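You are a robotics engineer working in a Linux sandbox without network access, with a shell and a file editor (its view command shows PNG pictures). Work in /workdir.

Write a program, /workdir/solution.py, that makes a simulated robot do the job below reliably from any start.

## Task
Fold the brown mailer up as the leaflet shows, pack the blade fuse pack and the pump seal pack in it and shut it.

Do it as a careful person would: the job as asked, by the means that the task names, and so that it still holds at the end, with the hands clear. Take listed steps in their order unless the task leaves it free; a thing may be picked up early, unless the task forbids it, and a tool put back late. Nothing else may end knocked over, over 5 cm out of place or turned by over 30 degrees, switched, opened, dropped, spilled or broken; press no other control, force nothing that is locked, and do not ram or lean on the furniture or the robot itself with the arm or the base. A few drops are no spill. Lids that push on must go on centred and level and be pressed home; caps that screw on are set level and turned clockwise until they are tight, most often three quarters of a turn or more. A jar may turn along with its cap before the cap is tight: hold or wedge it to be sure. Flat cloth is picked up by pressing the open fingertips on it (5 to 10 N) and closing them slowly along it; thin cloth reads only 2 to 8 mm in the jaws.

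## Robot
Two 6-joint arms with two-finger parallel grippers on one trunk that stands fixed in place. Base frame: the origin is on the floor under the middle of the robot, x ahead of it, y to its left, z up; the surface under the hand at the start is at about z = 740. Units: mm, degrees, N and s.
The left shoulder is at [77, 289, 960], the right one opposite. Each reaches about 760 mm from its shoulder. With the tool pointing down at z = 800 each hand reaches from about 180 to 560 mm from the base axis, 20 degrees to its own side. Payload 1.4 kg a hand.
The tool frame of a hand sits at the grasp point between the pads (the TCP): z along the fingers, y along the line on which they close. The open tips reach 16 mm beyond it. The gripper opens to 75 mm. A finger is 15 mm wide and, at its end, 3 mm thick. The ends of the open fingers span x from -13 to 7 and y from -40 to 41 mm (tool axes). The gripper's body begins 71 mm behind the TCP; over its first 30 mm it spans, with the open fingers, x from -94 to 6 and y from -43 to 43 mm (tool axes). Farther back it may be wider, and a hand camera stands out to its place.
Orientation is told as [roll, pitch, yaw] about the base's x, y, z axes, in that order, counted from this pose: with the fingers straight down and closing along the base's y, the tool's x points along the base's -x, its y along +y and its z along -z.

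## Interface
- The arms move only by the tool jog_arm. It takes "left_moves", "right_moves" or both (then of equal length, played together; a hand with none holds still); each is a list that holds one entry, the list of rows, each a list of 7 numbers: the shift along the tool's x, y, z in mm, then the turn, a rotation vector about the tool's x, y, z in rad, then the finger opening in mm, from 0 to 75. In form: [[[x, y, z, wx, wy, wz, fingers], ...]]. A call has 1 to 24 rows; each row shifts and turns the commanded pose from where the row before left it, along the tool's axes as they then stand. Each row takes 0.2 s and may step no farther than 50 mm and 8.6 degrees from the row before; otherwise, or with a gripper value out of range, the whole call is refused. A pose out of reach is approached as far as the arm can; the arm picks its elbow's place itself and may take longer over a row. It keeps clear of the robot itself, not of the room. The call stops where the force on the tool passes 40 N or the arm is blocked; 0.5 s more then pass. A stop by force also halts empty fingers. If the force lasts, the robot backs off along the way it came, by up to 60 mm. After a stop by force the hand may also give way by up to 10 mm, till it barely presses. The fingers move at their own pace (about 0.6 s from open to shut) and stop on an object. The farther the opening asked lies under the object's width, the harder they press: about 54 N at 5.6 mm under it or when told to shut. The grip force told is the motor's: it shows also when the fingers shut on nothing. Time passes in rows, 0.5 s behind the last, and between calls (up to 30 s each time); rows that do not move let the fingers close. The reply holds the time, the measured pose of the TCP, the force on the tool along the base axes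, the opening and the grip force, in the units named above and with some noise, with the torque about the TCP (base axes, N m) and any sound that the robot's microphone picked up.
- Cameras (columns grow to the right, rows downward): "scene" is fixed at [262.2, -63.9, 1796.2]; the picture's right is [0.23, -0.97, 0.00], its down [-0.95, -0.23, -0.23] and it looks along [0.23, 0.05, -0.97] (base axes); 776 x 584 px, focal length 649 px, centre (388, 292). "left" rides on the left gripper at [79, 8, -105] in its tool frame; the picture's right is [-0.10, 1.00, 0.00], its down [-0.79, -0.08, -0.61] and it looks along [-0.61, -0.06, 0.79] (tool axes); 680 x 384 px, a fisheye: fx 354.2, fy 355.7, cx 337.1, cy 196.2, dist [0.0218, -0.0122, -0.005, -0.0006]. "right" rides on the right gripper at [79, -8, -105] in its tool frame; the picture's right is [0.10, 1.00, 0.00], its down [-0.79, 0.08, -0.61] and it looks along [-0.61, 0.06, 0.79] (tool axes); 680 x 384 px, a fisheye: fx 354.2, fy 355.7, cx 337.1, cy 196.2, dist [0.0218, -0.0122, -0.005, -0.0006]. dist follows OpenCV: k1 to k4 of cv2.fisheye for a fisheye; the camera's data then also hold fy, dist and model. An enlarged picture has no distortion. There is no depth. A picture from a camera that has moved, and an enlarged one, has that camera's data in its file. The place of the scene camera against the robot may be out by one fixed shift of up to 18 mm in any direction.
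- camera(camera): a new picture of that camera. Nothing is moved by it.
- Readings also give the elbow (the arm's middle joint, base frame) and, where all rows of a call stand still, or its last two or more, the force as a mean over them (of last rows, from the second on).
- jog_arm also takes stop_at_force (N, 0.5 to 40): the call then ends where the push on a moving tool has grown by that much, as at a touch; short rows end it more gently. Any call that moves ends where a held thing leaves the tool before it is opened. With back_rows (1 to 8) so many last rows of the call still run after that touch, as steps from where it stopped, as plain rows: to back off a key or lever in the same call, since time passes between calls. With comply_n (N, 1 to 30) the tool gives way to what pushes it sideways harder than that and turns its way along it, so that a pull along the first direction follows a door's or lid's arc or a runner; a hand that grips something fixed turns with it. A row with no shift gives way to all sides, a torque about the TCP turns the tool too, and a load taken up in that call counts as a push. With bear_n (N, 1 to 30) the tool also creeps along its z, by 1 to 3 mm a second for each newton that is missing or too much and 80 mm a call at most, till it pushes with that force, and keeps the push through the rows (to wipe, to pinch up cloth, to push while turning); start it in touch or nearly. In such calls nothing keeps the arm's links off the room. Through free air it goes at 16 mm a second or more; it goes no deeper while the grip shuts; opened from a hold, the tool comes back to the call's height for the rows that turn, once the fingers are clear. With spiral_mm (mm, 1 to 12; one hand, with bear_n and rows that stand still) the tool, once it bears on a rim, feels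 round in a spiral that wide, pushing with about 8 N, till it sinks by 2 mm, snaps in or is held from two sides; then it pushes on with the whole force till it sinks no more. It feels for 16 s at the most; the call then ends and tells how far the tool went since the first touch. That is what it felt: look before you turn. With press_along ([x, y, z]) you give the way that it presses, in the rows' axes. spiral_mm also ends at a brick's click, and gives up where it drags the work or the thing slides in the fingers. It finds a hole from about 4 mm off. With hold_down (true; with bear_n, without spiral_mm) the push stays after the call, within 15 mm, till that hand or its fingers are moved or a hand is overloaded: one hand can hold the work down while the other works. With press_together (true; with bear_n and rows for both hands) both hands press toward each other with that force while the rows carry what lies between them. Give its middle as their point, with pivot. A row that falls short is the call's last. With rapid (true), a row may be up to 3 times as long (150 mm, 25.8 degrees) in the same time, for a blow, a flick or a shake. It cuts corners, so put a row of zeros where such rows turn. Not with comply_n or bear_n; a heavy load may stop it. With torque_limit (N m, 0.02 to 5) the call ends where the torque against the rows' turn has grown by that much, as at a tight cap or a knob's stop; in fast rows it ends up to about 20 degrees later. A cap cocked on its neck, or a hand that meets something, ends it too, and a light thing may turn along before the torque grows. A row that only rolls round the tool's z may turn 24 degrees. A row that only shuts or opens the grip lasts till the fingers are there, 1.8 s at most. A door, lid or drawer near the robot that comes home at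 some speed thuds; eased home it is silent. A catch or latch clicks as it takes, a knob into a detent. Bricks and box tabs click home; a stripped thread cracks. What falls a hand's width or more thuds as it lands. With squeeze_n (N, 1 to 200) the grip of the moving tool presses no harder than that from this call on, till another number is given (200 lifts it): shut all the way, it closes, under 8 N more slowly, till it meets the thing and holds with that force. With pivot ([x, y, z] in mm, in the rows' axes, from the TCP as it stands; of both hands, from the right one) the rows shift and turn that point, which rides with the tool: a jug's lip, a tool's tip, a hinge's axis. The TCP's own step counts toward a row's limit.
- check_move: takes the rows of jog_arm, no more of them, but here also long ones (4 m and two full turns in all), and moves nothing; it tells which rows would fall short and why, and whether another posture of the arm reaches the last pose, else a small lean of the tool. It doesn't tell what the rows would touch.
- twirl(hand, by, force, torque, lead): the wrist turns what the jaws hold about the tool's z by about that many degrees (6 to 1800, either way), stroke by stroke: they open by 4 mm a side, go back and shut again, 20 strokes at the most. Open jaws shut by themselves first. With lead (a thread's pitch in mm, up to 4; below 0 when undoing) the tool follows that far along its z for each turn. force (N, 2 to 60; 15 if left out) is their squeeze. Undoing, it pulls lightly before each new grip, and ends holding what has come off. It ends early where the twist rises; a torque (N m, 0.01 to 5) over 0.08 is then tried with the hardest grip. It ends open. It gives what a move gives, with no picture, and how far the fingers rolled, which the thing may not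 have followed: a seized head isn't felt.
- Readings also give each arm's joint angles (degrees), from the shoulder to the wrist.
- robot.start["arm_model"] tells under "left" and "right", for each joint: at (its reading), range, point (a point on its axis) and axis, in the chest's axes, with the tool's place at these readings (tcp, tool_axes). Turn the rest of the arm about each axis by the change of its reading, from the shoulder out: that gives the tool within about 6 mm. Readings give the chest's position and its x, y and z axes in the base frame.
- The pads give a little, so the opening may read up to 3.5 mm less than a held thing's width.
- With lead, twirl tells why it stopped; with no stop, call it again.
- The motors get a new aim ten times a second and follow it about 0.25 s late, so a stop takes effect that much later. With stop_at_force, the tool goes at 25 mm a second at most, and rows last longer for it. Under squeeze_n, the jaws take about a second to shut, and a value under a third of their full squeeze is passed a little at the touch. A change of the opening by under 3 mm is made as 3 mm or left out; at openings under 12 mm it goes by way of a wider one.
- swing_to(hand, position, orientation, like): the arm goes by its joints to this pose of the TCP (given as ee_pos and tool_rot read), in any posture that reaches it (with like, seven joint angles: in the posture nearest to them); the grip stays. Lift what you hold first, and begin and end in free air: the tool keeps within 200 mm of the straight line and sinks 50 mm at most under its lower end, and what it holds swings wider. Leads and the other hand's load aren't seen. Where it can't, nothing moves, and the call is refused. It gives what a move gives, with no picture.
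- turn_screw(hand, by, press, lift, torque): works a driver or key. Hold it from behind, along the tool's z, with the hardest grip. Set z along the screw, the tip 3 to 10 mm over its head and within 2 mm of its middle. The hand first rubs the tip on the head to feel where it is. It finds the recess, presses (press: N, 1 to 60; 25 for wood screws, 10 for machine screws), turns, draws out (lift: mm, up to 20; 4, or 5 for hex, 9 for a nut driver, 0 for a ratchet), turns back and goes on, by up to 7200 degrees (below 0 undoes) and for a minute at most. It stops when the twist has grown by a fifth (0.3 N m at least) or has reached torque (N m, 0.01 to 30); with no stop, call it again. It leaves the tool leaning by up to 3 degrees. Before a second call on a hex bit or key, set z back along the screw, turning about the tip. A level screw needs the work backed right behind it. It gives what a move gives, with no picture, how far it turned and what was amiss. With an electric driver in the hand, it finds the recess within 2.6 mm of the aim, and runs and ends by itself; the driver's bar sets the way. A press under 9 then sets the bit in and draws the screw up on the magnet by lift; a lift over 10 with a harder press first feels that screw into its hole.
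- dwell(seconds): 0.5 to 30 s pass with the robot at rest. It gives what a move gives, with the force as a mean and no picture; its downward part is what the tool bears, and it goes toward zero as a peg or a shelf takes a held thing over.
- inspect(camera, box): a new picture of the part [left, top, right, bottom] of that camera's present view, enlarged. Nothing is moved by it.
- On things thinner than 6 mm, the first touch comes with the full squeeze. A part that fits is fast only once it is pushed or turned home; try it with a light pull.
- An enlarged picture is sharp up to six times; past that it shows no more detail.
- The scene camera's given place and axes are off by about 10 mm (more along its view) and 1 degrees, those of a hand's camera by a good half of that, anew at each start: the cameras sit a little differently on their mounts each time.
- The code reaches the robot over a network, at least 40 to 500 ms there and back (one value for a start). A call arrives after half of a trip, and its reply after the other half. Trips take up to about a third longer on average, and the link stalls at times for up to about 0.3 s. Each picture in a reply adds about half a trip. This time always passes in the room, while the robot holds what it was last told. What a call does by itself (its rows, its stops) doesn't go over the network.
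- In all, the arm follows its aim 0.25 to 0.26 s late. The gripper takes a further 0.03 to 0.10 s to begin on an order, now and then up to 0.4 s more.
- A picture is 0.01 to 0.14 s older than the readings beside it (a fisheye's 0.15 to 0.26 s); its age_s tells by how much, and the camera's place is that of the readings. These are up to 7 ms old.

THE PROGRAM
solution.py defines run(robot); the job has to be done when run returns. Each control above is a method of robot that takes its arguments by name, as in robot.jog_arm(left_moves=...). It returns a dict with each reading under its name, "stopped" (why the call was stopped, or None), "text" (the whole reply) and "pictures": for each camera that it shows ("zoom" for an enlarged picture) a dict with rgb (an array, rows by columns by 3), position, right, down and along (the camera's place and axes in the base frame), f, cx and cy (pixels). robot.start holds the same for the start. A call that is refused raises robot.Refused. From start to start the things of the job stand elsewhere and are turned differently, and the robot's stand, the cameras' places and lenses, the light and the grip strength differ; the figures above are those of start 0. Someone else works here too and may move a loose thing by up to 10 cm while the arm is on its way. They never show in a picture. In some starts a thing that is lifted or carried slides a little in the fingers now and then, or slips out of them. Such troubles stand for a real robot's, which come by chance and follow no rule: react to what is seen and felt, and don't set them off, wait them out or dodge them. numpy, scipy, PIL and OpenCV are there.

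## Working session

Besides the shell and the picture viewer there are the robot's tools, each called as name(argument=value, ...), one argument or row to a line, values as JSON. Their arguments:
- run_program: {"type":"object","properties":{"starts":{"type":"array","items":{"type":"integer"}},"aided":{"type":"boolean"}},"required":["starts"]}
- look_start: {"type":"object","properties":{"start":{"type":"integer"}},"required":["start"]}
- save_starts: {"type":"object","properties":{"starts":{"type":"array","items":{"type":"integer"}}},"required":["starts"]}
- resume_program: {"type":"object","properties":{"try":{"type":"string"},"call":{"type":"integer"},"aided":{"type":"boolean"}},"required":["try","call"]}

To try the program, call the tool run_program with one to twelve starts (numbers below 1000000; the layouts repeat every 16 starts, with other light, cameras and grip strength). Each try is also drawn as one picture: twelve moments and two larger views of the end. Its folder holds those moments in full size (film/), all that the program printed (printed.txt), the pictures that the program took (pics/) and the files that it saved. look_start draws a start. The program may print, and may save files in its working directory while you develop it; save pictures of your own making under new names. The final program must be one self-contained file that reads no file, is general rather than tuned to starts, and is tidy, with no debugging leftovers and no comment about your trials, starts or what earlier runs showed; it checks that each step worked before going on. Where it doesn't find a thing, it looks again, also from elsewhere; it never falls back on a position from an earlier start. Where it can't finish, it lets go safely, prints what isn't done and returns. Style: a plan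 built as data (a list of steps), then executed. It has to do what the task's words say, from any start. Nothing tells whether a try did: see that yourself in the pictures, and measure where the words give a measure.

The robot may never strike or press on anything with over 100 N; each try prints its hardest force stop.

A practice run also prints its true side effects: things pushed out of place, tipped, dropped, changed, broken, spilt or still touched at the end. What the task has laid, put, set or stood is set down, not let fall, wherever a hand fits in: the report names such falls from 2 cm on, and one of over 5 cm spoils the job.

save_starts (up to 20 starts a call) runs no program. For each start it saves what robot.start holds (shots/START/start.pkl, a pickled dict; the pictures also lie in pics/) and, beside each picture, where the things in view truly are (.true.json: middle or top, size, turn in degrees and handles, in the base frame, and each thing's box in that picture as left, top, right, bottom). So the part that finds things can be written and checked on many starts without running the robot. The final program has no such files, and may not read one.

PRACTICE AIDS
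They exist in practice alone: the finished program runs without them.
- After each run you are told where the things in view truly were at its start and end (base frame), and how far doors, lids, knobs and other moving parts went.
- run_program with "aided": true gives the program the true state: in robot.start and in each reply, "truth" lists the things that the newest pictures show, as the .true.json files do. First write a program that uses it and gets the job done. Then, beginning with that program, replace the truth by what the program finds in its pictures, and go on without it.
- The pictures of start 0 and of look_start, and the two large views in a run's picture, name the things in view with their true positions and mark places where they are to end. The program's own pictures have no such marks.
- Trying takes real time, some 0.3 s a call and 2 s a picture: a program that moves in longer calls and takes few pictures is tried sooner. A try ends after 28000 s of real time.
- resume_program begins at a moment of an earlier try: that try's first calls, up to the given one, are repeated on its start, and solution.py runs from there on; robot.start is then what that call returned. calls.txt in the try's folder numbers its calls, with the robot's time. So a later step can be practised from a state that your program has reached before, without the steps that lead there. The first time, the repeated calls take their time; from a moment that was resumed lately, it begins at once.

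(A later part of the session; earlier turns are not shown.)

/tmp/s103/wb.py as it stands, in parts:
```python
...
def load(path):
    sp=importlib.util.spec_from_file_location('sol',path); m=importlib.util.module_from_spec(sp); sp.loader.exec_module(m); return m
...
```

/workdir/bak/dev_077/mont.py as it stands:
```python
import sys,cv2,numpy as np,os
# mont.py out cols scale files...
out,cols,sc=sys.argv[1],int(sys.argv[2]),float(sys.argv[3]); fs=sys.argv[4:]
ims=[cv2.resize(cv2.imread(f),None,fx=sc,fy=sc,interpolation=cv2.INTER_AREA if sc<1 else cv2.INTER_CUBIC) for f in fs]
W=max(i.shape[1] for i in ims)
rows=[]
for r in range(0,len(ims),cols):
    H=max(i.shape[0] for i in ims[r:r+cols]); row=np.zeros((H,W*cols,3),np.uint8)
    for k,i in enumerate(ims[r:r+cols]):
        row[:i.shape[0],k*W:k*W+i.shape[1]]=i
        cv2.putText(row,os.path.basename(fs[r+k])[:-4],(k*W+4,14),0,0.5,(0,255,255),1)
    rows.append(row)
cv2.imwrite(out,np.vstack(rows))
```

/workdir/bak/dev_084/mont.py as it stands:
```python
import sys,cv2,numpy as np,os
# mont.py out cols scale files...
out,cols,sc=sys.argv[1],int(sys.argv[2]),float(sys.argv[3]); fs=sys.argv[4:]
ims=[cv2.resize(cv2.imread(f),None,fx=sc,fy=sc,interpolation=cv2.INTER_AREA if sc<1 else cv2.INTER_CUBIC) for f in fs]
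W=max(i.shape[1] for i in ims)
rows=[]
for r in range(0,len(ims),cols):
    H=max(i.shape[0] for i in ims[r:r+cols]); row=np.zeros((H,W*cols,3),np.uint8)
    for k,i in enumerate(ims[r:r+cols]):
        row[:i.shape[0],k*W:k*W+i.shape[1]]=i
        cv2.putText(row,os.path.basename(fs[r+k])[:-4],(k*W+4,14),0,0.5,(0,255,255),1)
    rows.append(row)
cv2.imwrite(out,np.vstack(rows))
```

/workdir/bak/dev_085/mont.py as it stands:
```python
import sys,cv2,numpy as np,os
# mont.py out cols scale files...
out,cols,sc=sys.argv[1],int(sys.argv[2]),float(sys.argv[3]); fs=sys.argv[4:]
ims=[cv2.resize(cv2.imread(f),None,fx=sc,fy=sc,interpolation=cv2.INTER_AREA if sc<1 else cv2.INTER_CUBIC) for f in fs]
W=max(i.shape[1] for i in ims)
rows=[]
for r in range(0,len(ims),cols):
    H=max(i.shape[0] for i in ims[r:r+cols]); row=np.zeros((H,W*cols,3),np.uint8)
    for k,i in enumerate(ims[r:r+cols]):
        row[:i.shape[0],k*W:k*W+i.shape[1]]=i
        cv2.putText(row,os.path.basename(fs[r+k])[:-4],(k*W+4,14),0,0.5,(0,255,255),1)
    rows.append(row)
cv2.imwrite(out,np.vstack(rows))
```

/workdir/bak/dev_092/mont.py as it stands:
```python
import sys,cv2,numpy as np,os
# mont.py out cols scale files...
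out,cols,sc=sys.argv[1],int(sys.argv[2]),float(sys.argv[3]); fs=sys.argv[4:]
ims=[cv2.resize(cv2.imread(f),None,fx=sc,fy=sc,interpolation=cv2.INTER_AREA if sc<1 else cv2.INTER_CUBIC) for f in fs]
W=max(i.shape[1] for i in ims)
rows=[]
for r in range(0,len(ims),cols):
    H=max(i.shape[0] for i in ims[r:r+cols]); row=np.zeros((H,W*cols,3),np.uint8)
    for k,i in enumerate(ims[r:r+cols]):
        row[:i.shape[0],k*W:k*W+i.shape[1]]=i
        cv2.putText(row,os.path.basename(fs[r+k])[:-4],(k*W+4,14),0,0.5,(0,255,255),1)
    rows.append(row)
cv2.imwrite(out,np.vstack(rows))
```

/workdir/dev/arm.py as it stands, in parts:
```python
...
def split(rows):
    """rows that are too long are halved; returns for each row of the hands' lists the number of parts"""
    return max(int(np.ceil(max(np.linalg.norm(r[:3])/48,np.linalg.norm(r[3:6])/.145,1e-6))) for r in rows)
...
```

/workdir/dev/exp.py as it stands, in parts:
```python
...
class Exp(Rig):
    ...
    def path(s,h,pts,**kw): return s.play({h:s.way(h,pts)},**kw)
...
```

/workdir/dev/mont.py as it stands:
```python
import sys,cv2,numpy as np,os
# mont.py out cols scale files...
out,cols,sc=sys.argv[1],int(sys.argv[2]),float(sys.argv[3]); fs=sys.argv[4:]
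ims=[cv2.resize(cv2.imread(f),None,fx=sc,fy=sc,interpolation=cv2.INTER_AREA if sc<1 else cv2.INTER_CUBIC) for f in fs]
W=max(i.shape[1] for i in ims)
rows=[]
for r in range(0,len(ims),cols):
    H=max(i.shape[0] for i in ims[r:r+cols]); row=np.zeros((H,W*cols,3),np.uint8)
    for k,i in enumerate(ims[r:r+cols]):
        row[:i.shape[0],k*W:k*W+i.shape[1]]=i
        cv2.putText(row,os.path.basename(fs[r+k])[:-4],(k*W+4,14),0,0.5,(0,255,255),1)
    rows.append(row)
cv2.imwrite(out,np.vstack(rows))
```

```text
truly, at the start (base frame, mm): brown mailer middle [486.0, 45.0, 741.0], turned -151.0 degrees; blade fuse pack middle [458.0, 309.0, 749.0], turned -114.0 degrees; brown mailer inside top [488.0, 41.0, 743.0], turned -151.0 degrees; pump seal pack middle [454.0, -340.0, 749.0], turned -109.0 degrees; brown mailer right inner wall middle [311.0, -51.0, 741.0], turned to 0.0 degrees (shut 90.0, open 0.0); brown mailer right wall top middle [341.0, -34.0, 741.0], turned to 0.0 degrees (shut 90.0, open 0.0); brown mailer right back ear middle [422.0, -89.0, 741.0], turned to 0.0 degrees (shut 90.0, open 0.0); brown mailer right outer wall middle [372.0, -18.0, 741.0], turned to -0.0 degrees (shut 90.0, open 0.0); brown mailer right lid wing middle [473.0, -161.0, 741.0], turned to 0.0 degrees (shut 90.0, open 0.0); brown mailer right front ear middle [339.0, 63.0, 741.0], turned to -0.0 degrees (shut 90.0, open 0.0); brown mailer back wall middle [528.0, -33.0, 741.0], turned to -0.0 degrees (shut 90.0, open 0.0); brown mailer lid middle [570.0, -108.0, 741.0], turned to -0.0 degrees (shut 90.0, open 0.0); brown mailer front wall middle [444.0, 122.0, 741.0], turned to 0.0 degrees (shut 90.0, open 0.0); brown mailer tuck flap middle [609.0, -181.0, 741.0], turned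 to -0.0 degrees (shut 90.0, open 0.0)
truly, at the end (base frame, mm): brown mailer right wall top middle [355.0, -124.0, 805.0], turned to 87.5 degrees (shut 90.0, open 0.0); brown mailer right outer wall middle [355.0, -127.0, 773.0], turned to 89.6 degrees (shut 90.0, open 0.0); brown mailer right inner wall middle [355.0, -120.0, 774.0], turned to 91.9 degrees (shut 90.0, open 0.0); brown mailer right lid wing middle [356.0, -114.0, 779.0], turned to 94.4 degrees (shut 90.0, open 0.0); brown mailer left wall top middle [358.0, 67.0, 805.0], turned to 88.9 degrees (shut 90.0, open 0.0); brown mailer left front ear middle [326.0, 67.0, 772.0], turned to 89.5 degrees (shut 90.0, open 0.0); brown mailer left outer wall middle [358.0, 70.0, 773.0], turned to 89.6 degrees (shut 90.0, open 0.0); brown mailer left inner wall middle [358.0, 63.0, 774.0], turned to 90.5 degrees (shut 90.0, open 0.0); brown mailer left lid wing middle [358.0, 56.0, 779.0], turned to 95.1 degrees (shut 90.0, open 0.0); brown mailer lid middle [357.0, -29.0, 802.0], turned to 91.2 degrees (shut 90.0, open 0.0); brown mailer front wall middle [300.0, -28.0, 773.0], turned to 89.2 degrees (shut 90.0, open 0.0); brown mailer tuck flap middle [303.0, -28.0, 772.0], turned to 88.4 degrees (shut 90.0, open 0.0)
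truly, parts that move: brown mailer right inner wall turns from 90 (shut) to 0 (open) degrees: 0 at the start, 0 to 114.8 on the way, 91.9 at the end; brown mailer right wall top turns from 90 (shut) to 0 (open) degrees: 0 at the start, -0.3 to 88.7 on the way, 87.5 at the end; brown mailer right back ear turns from 90 (shut) to 0 (open) degrees: 0 at the start, -8.4 to 155.6 on the way, 89.5 at the end; brown mailer right outer wall turns from 90 (shut) to 0 (open) degrees: -0 at the start, -0 to 90.4 on the way, 89.6 at the end; brown mailer right lid wing turns from 90 (shut) to 0 (open) degrees: 0 at the start, 0 to 157.6 on the way, 94.4 at the end; brown mailer right front ear turns from 90 (shut) to 0 (open) degrees: -0 at the start, -10.5 to 152.6 on the way, 89.5 at the end; brown mailer back wall turns from 90 (shut) to 0 (open) degrees: -0 at the start, -0 to 97.4 on the way, 91.2 at the end; brown mailer lid turns from 90 (shut) to 0 (open) degrees: -0 at the start, -0.5 to 91.2 on the way, 91.2 at the end
The mailer is folded, packed and shut.

start 415: the program ran to its end; ended at 1271 s after 693 calls; force stops 0; side effects: none; picture: runs/093_start415/film.png
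truly, at the start (base frame, mm): brown mailer middle [413.0, -31.0, 741.0], turned -127.0 degrees; blade fuse pack middle [449.0, 235.0, 749.0], turned 35.0 degrees; brown mailer inside top [416.0, -34.0, 743.0], turned -127.0 degrees; pump seal pack middle [409.0, -378.0, 749.0], turned -65.0 degrees; brown mailer right back ear middle [410.0, -179.0, 741.0], turned to 0.0 degrees (shut 90.0, open 0.0); brown mailer right wall top middle [314.0, -163.0, 741.0], turned to 0.0 degrees (shut 90.0, open 0.0); brown mailer right inner wall middle [293.0, -190.0, 741.0], turned to 0.0 degrees (shut 90.0, open 0.0); brown mailer right outer wall middle [335.0, -135.0, 741.0], turned to -0.0 degrees (shut 90.0, open 0.0); brown mailer right lid wing middle [486.0, -225.0, 741.0], turned to 0.0 degrees (shut 90.0, open 0.0); brown mailer front wall middle [343.0, 22.0, 741.0], turned to 0.0 degrees (shut 90.0, open 0.0); brown mailer back wall middle [483.0, -84.0, 741.0], turned to -0.0 degrees (shut 90.0, open 0.0); brown mailer right front ear middle [272.0, -75.0, 741.0], turned to -0.0 degrees (shut 90.0, open 0.0); brown mailer lid middle [552.0, -137.0, 741.0], turned to -0.0 degrees (shut 90.0, open 0.0); brown mailer left front ear middle [416.0, 117.0, 741.0], turned to -0.0 degrees (shut 90.0, open 0.0); brown mailer tuck flap middle [618.0, -186.0, 741.0], turned to -0.0 degrees (shut 90.0, open 0.0); brown mailer left outer wall middle [492.0, 72.0, 741.0], turned to -0.0 degrees (shut 90.0, open 0.0)
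truly, at the end (base frame, mm): brown mailer right wall top middle [376.0, -111.0, 805.0], turned to 87.2 degrees (shut 90.0, open 0.0); brown mailer right front ear middle [344.0, -107.0, 772.0], turned to 89.5 degrees (shut 90.0, open 0.0); brown mailer right outer wall middle [375.0, -114.0, 773.0], turned to 89.6 degrees (shut 90.0, open 0.0); brown mailer right inner wall middle [376.0, -107.0, 774.0], turned to 92.1 degrees (shut 90.0, open 0.0); brown mailer right lid wing middle [378.0, -101.0, 779.0], turned to 93.1 degrees (shut 90.0, open 0.0); brown mailer left wall top middle [398.0, 79.0, 805.0], turned to 88.5 degrees (shut 90.0, open 0.0); brown mailer left front ear middle [366.0, 82.0, 772.0], turned to 89.5 degrees (shut 90.0, open 0.0); brown mailer left outer wall middle [398.0, 82.0, 773.0], turned to 89.6 degrees (shut 90.0, open 0.0); brown mailer left inner wall middle [397.0, 75.0, 774.0], turned to 90.9 degrees (shut 90.0, open 0.0); brown mailer left lid wing middle [397.0, 69.0, 779.0], turned to 92.9 degrees (shut 90.0, open 0.0)
truly, parts that move: brown mailer right back ear turns from 90 (shut) to 0 (open) degrees: 0 at the start, -7.7 to 150.2 on the way, 89.5 at the end; brown mailer right wall top turns from 90 (shut) to 0 (open) degrees: 0 at the start, -0.3 to 88.4 on the way, 87.2 at the end; brown mailer right inner wall turns from 90 (shut) to 0 (open) degrees: 0 at the start, 0 to 115.6 on the way, 92.1 at the end; brown mailer right outer wall turns from 90 (shut) to 0 (open) degrees: -0 at the start, -0 to 90.4 on the way, 89.6 at the end; brown mailer right lid wing turns from 90 (shut) to 0 (open) degrees: 0 at the start, -1.8 to 155.7 on the way, 93.1 at the end; brown mailer front wall turns from 90 (shut) to 0 (open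) degrees: 0 at the start, 0 to 142 on the way, 89.2 at the end; brown mailer back wall turns from 90 (shut) to 0 (open) degrees: -0 at the start, -0 to 97.8 on the way, 91.2 at the end; brown mailer right front ear turns from 90 (shut) to 0 (open) degrees: -0 at the start, -11.8 to 152.2 on the way, 89.5 at the end
The mailer is folded, packed and shut.

start 403: the program ran to its end; ended at 1301 s after 653 calls; force stops 0; side effects: none; picture: runs/093_start403/film.png
truly, at the start (base frame, mm): brown mailer middle [467.0, -24.0, 741.0], turned -118.0 degrees; blade fuse pack middle [490.0, 350.0, 749.0], turned 86.0 degrees; brown mailer inside top [471.0, -26.0, 743.0], turned -118.0 degrees; pump seal pack middle [501.0, -398.0, 749.0], turned -61.0 degrees; brown mailer left front ear middle [446.0, 123.0, 741.0], turned to -0.0 degrees (shut 90.0, open 0.0); brown mailer front wall middle [390.0, 17.0, 741.0], turned to 0.0 degrees (shut 90.0, open 0.0); brown mailer right front ear middle [335.0, -90.0, 741.0], turned to -0.0 degrees (shut 90.0, open 0.0); brown mailer right inner wall middle [375.0, -200.0, 741.0], turned to 0.0 degrees (shut 90.0, open 0.0); brown mailer right wall top middle [391.0, -170.0, 741.0], turned to 0.0 degrees (shut 90.0, open 0.0); brown mailer right outer wall middle [407.0, -139.0, 741.0], turned to -0.0 degrees (shut 90.0, open 0.0); brown mailer left outer wall middle [528.0, 91.0, 741.0], turned to -0.0 degrees (shut 90.0, open 0.0); brown mailer left wall top middle [544.0, 122.0, 741.0], turned to 0.0 degrees (shut 90.0, open 0.0); brown mailer right back ear middle [488.0, -170.0, 741.0], turned to 0.0 degrees (shut 90.0, open 0.0); brown mailer left inner wall middle [560.0, 153.0, 741.0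], turned to 0.0 degrees (shut 90.0, open 0.0); brown mailer back wall middle [546.0, -65.0, 741.0], turned to -0.0 degrees (shut 90.0, open 0.0); brown mailer left back ear middle [600.0, 42.0, 741.0], turned to 0.0 degrees (shut 90.0, open 0.0)
truly, at the end (base frame, mm): brown mailer middle [384.0, -12.0, 741.0], turned -92.0 degrees; brown mailer right wall top middle [381.0, -108.0, 805.0], turned to 88.1 degrees (shut 90.0, open 0.0); brown mailer right front ear middle [349.0, -107.0, 772.0], turned to 89.5 degrees (shut 90.0, open 0.0); brown mailer right outer wall middle [381.0, -111.0, 773.0], turned to 89.6 degrees (shut 90.0, open 0.0); brown mailer right inner wall middle [381.0, -104.0, 774.0], turned to 91.3 degrees (shut 90.0, open 0.0); brown mailer right lid wing middle [382.0, -98.0, 779.0], turned to 93.8 degrees (shut 90.0, open 0.0); brown mailer left wall top middle [387.0, 83.0, 805.0], turned to 88.8 degrees (shut 90.0, open 0.0); brown mailer left front ear middle [355.0, 84.0, 772.0], turned to 89.5 degrees (shut 90.0, open 0.0); brown mailer left outer wall middle [387.0, 86.0, 773.0], turned to 89.6 degrees (shut 90.0, open 0.0); brown mailer left inner wall middle [387.0, 79.0, 774.0], turned to 90.6 degrees (shut 90.0, open 0.0); brown mailer left lid wing middle [387.0, 73.0, 779.0], turned to 93.8 degrees (shut 90.0, open 0.0)
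truly, parts that move: brown mailer left front ear turns from 90 (shut) to 0 (open) degrees: -0 at the start, -12.3 to 149.2 on the way, 89.5 at the end; brown mailer front wall turns from 90 (shut) to 0 (open) degrees: 0 at the start, -0.3 to 142.3 on the way, 89.2 at the end; brown mailer right front ear turns from 90 (shut) to 0 (open) degrees: -0 at the start, -12.3 to 150.1 on the way, 89.5 at the end; brown mailer right inner wall turns from 90 (shut) to 0 (open) degrees: 0 at the start, -0.1 to 116.8 on the way, 91.3 at the end; brown mailer right wall top turns from 90 (shut) to 0 (open) degrees: 0 at the start, -0.2 to 89.3 on the way, 88.1 at the end; brown mailer right outer wall turns from 90 (shut) to 0 (open) degrees: -0 at the start, -0 to 90.4 on the way, 89.6 at the end; brown mailer left outer wall turns from 90 (shut) to 0 (open) degrees: -0 at the start, -0.1 to 90.4 on the way, 89.6 at the end; brown mailer left wall top turns from 90 (shut) to 0 (open) degrees: 0 at the start, -0.4 to 99.6 on the way, 88.8 at the end
The mailer is folded, packed and shut.
```

```bash
cd /workdir; cmp solution.py bak/clean_092.py && cmp solution.py runs/093_start403/solution.py && echo "same file as tested"; cat runs/09[23]_*/printed.txt | sort | uniq -c; python3 /tmp/endm.py 093
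```

```text
same file as tested
     24 The mailer is folded, packed and shut.
```

View /tmp/m.png

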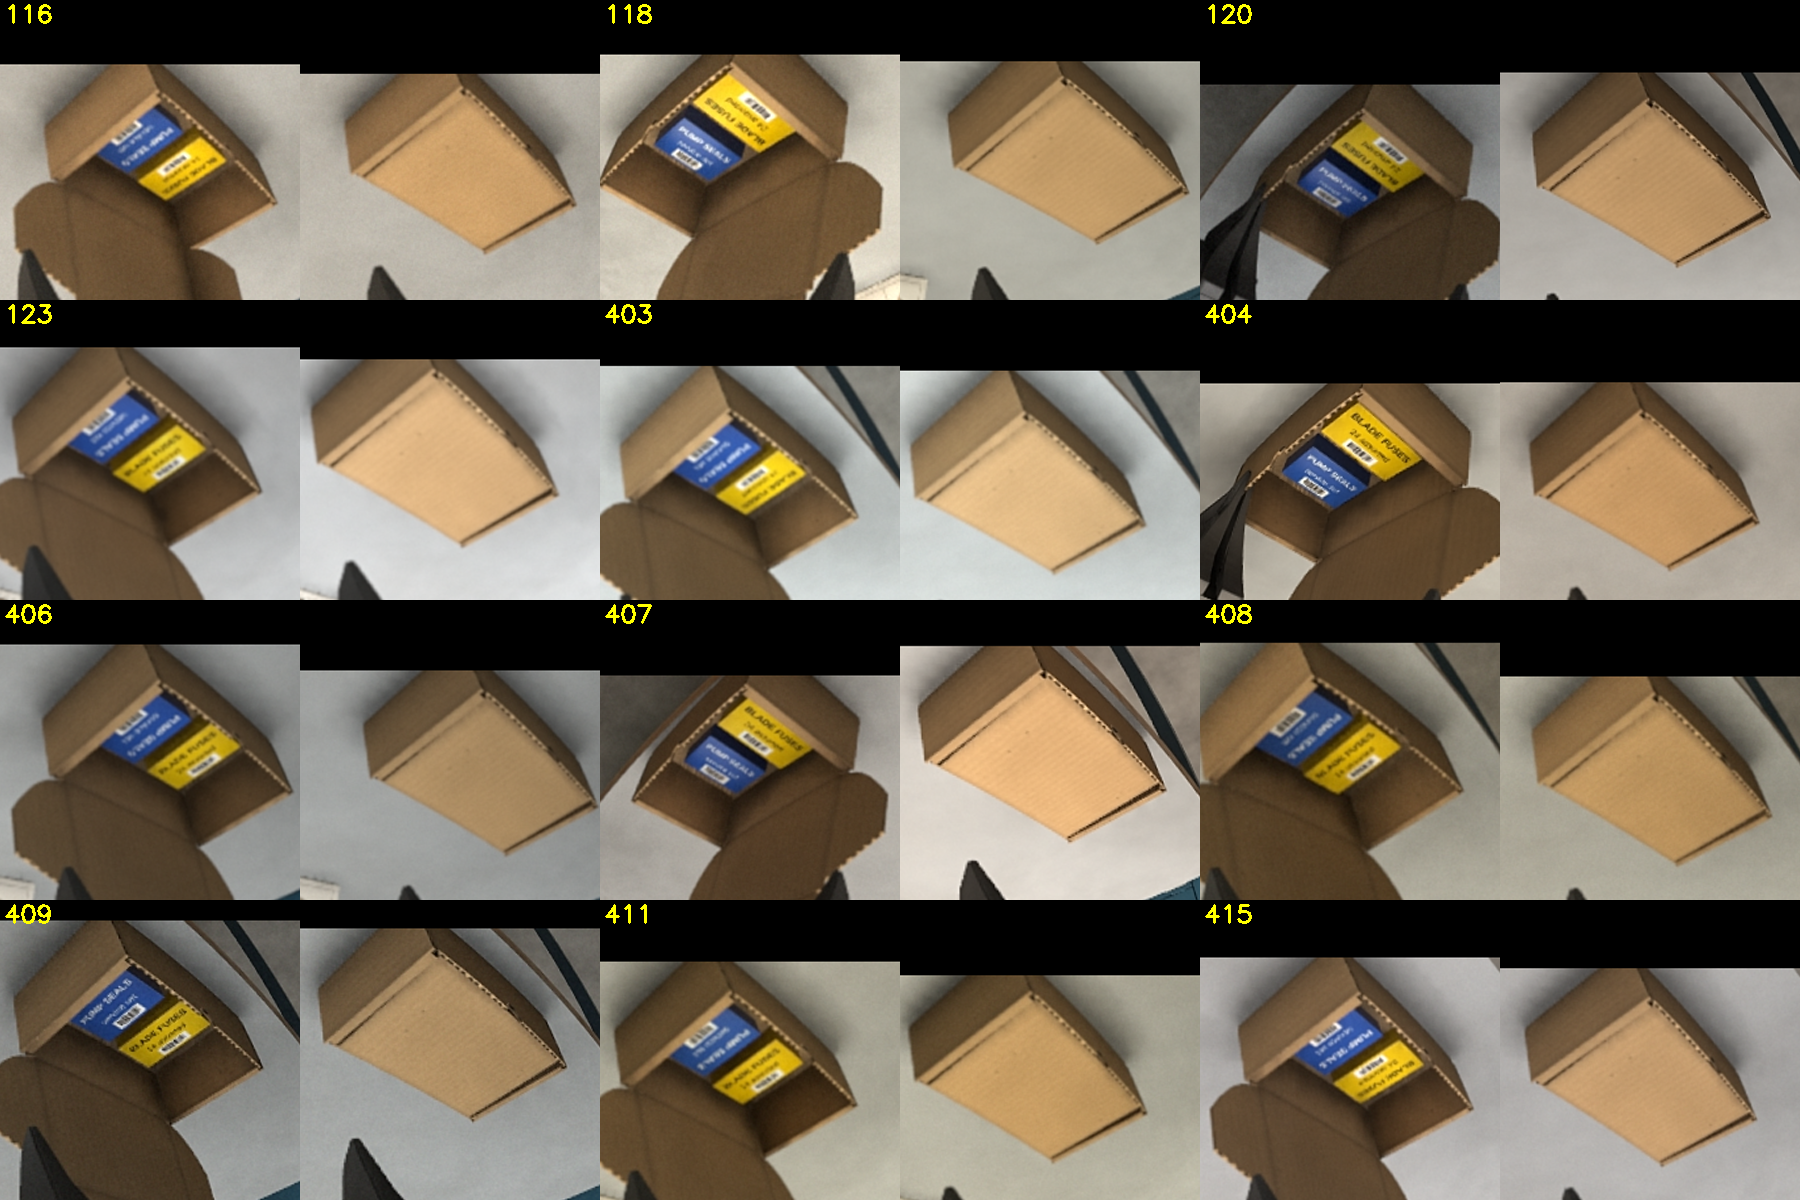

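```bash
cd /workdir; python3 dev/mont.py /tmp/e.png 6 0.42 $(for r in runs/09[23]_*; do ls $r/film/*.png | tail -1; done)
cut -d' ' -f4- runs/09[23]_*/calls.txt | sort | uniq -c | sort -rn | head
python3 - <<'EOF'
import glob,json,os
# close looks at a pack (hand camera low, far to the side of the box) = approaches to pick one
for r in sorted(glob.glob('/workdir/runs/09[23]_*')):
    looks=[]
    for f in sorted(glob.glob(r+'/pics/*.json')):
        n,cam=os.path.basename(f)[:-5].split('_')
        if cam in('left','right'): looks.append((int(n),cam,json.load(open(f))['position']))
    runs_=[]
    for (n0,c0,p0),(n1,c1,p1) in zip(looks,looks[1:]):
        d=sum((a-b)**2 for a,b in zip(p0,p1))**.5
        if c0==c1 and n1-n0<=3 and 20<p0[2]-p1[2]<55 and d<110 and abs(p1[1])>200 and p1[2]<925: runs_.append(f'{c0[0]}{n1}')
    print(r.split('start')[1],*runs_)
EOF
grep -nEi 'truth|pickle|open\(|debug|trial run|start [0-9]|earlier run|TODO' solution.py; awk 'length>120' solution.py | wc -l
```

```text
  11107 jog_arm
   3126 camera
   1229 inspect
    384 dwell
     70 swing_to
112 l70 l549 r578
113 l59 l519 r548
114 l59 l514 r544
115 l509 l532 r561
117 l526 r555
119 l511 l534 r563
121 l63 r84 l612 r642
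122 l68 l550 r580
124 l70 l515 r545 r568
125 l66 l513 r542
126 l66 l517 r546
127 l565 r597 r620
116 l68 l536 r567
118 l66 l513 r543
120 l65 l527 r557 r580
123 r72 l526 r556
403 l506 l529 r558
404 l71 l543 r572
406 l68 l524 r553
407 l503 l528 r558
408 l67 l535 r565 r588
409 l64 r89 l558 r588
411 r72 l519 r549
415 l538 r570 r597
0
```

View /tmp/e.png

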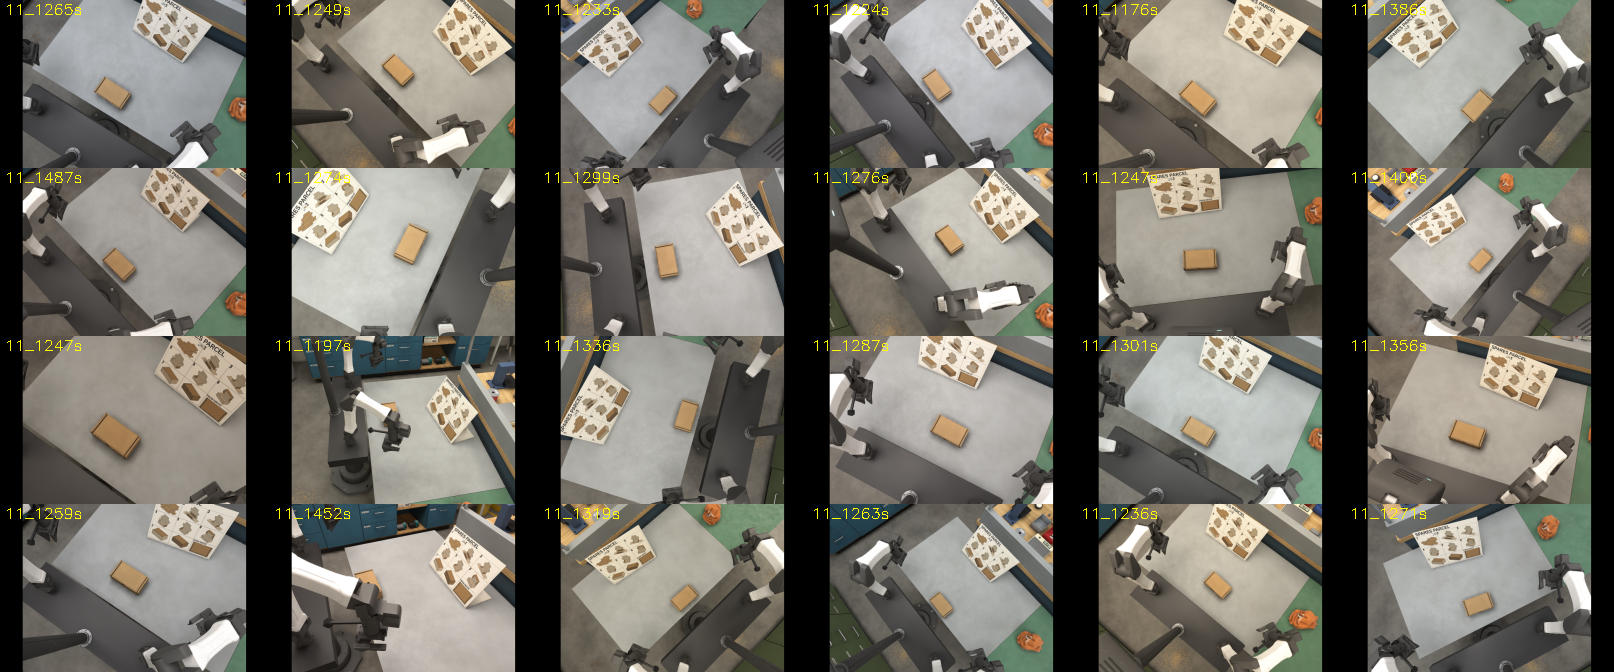

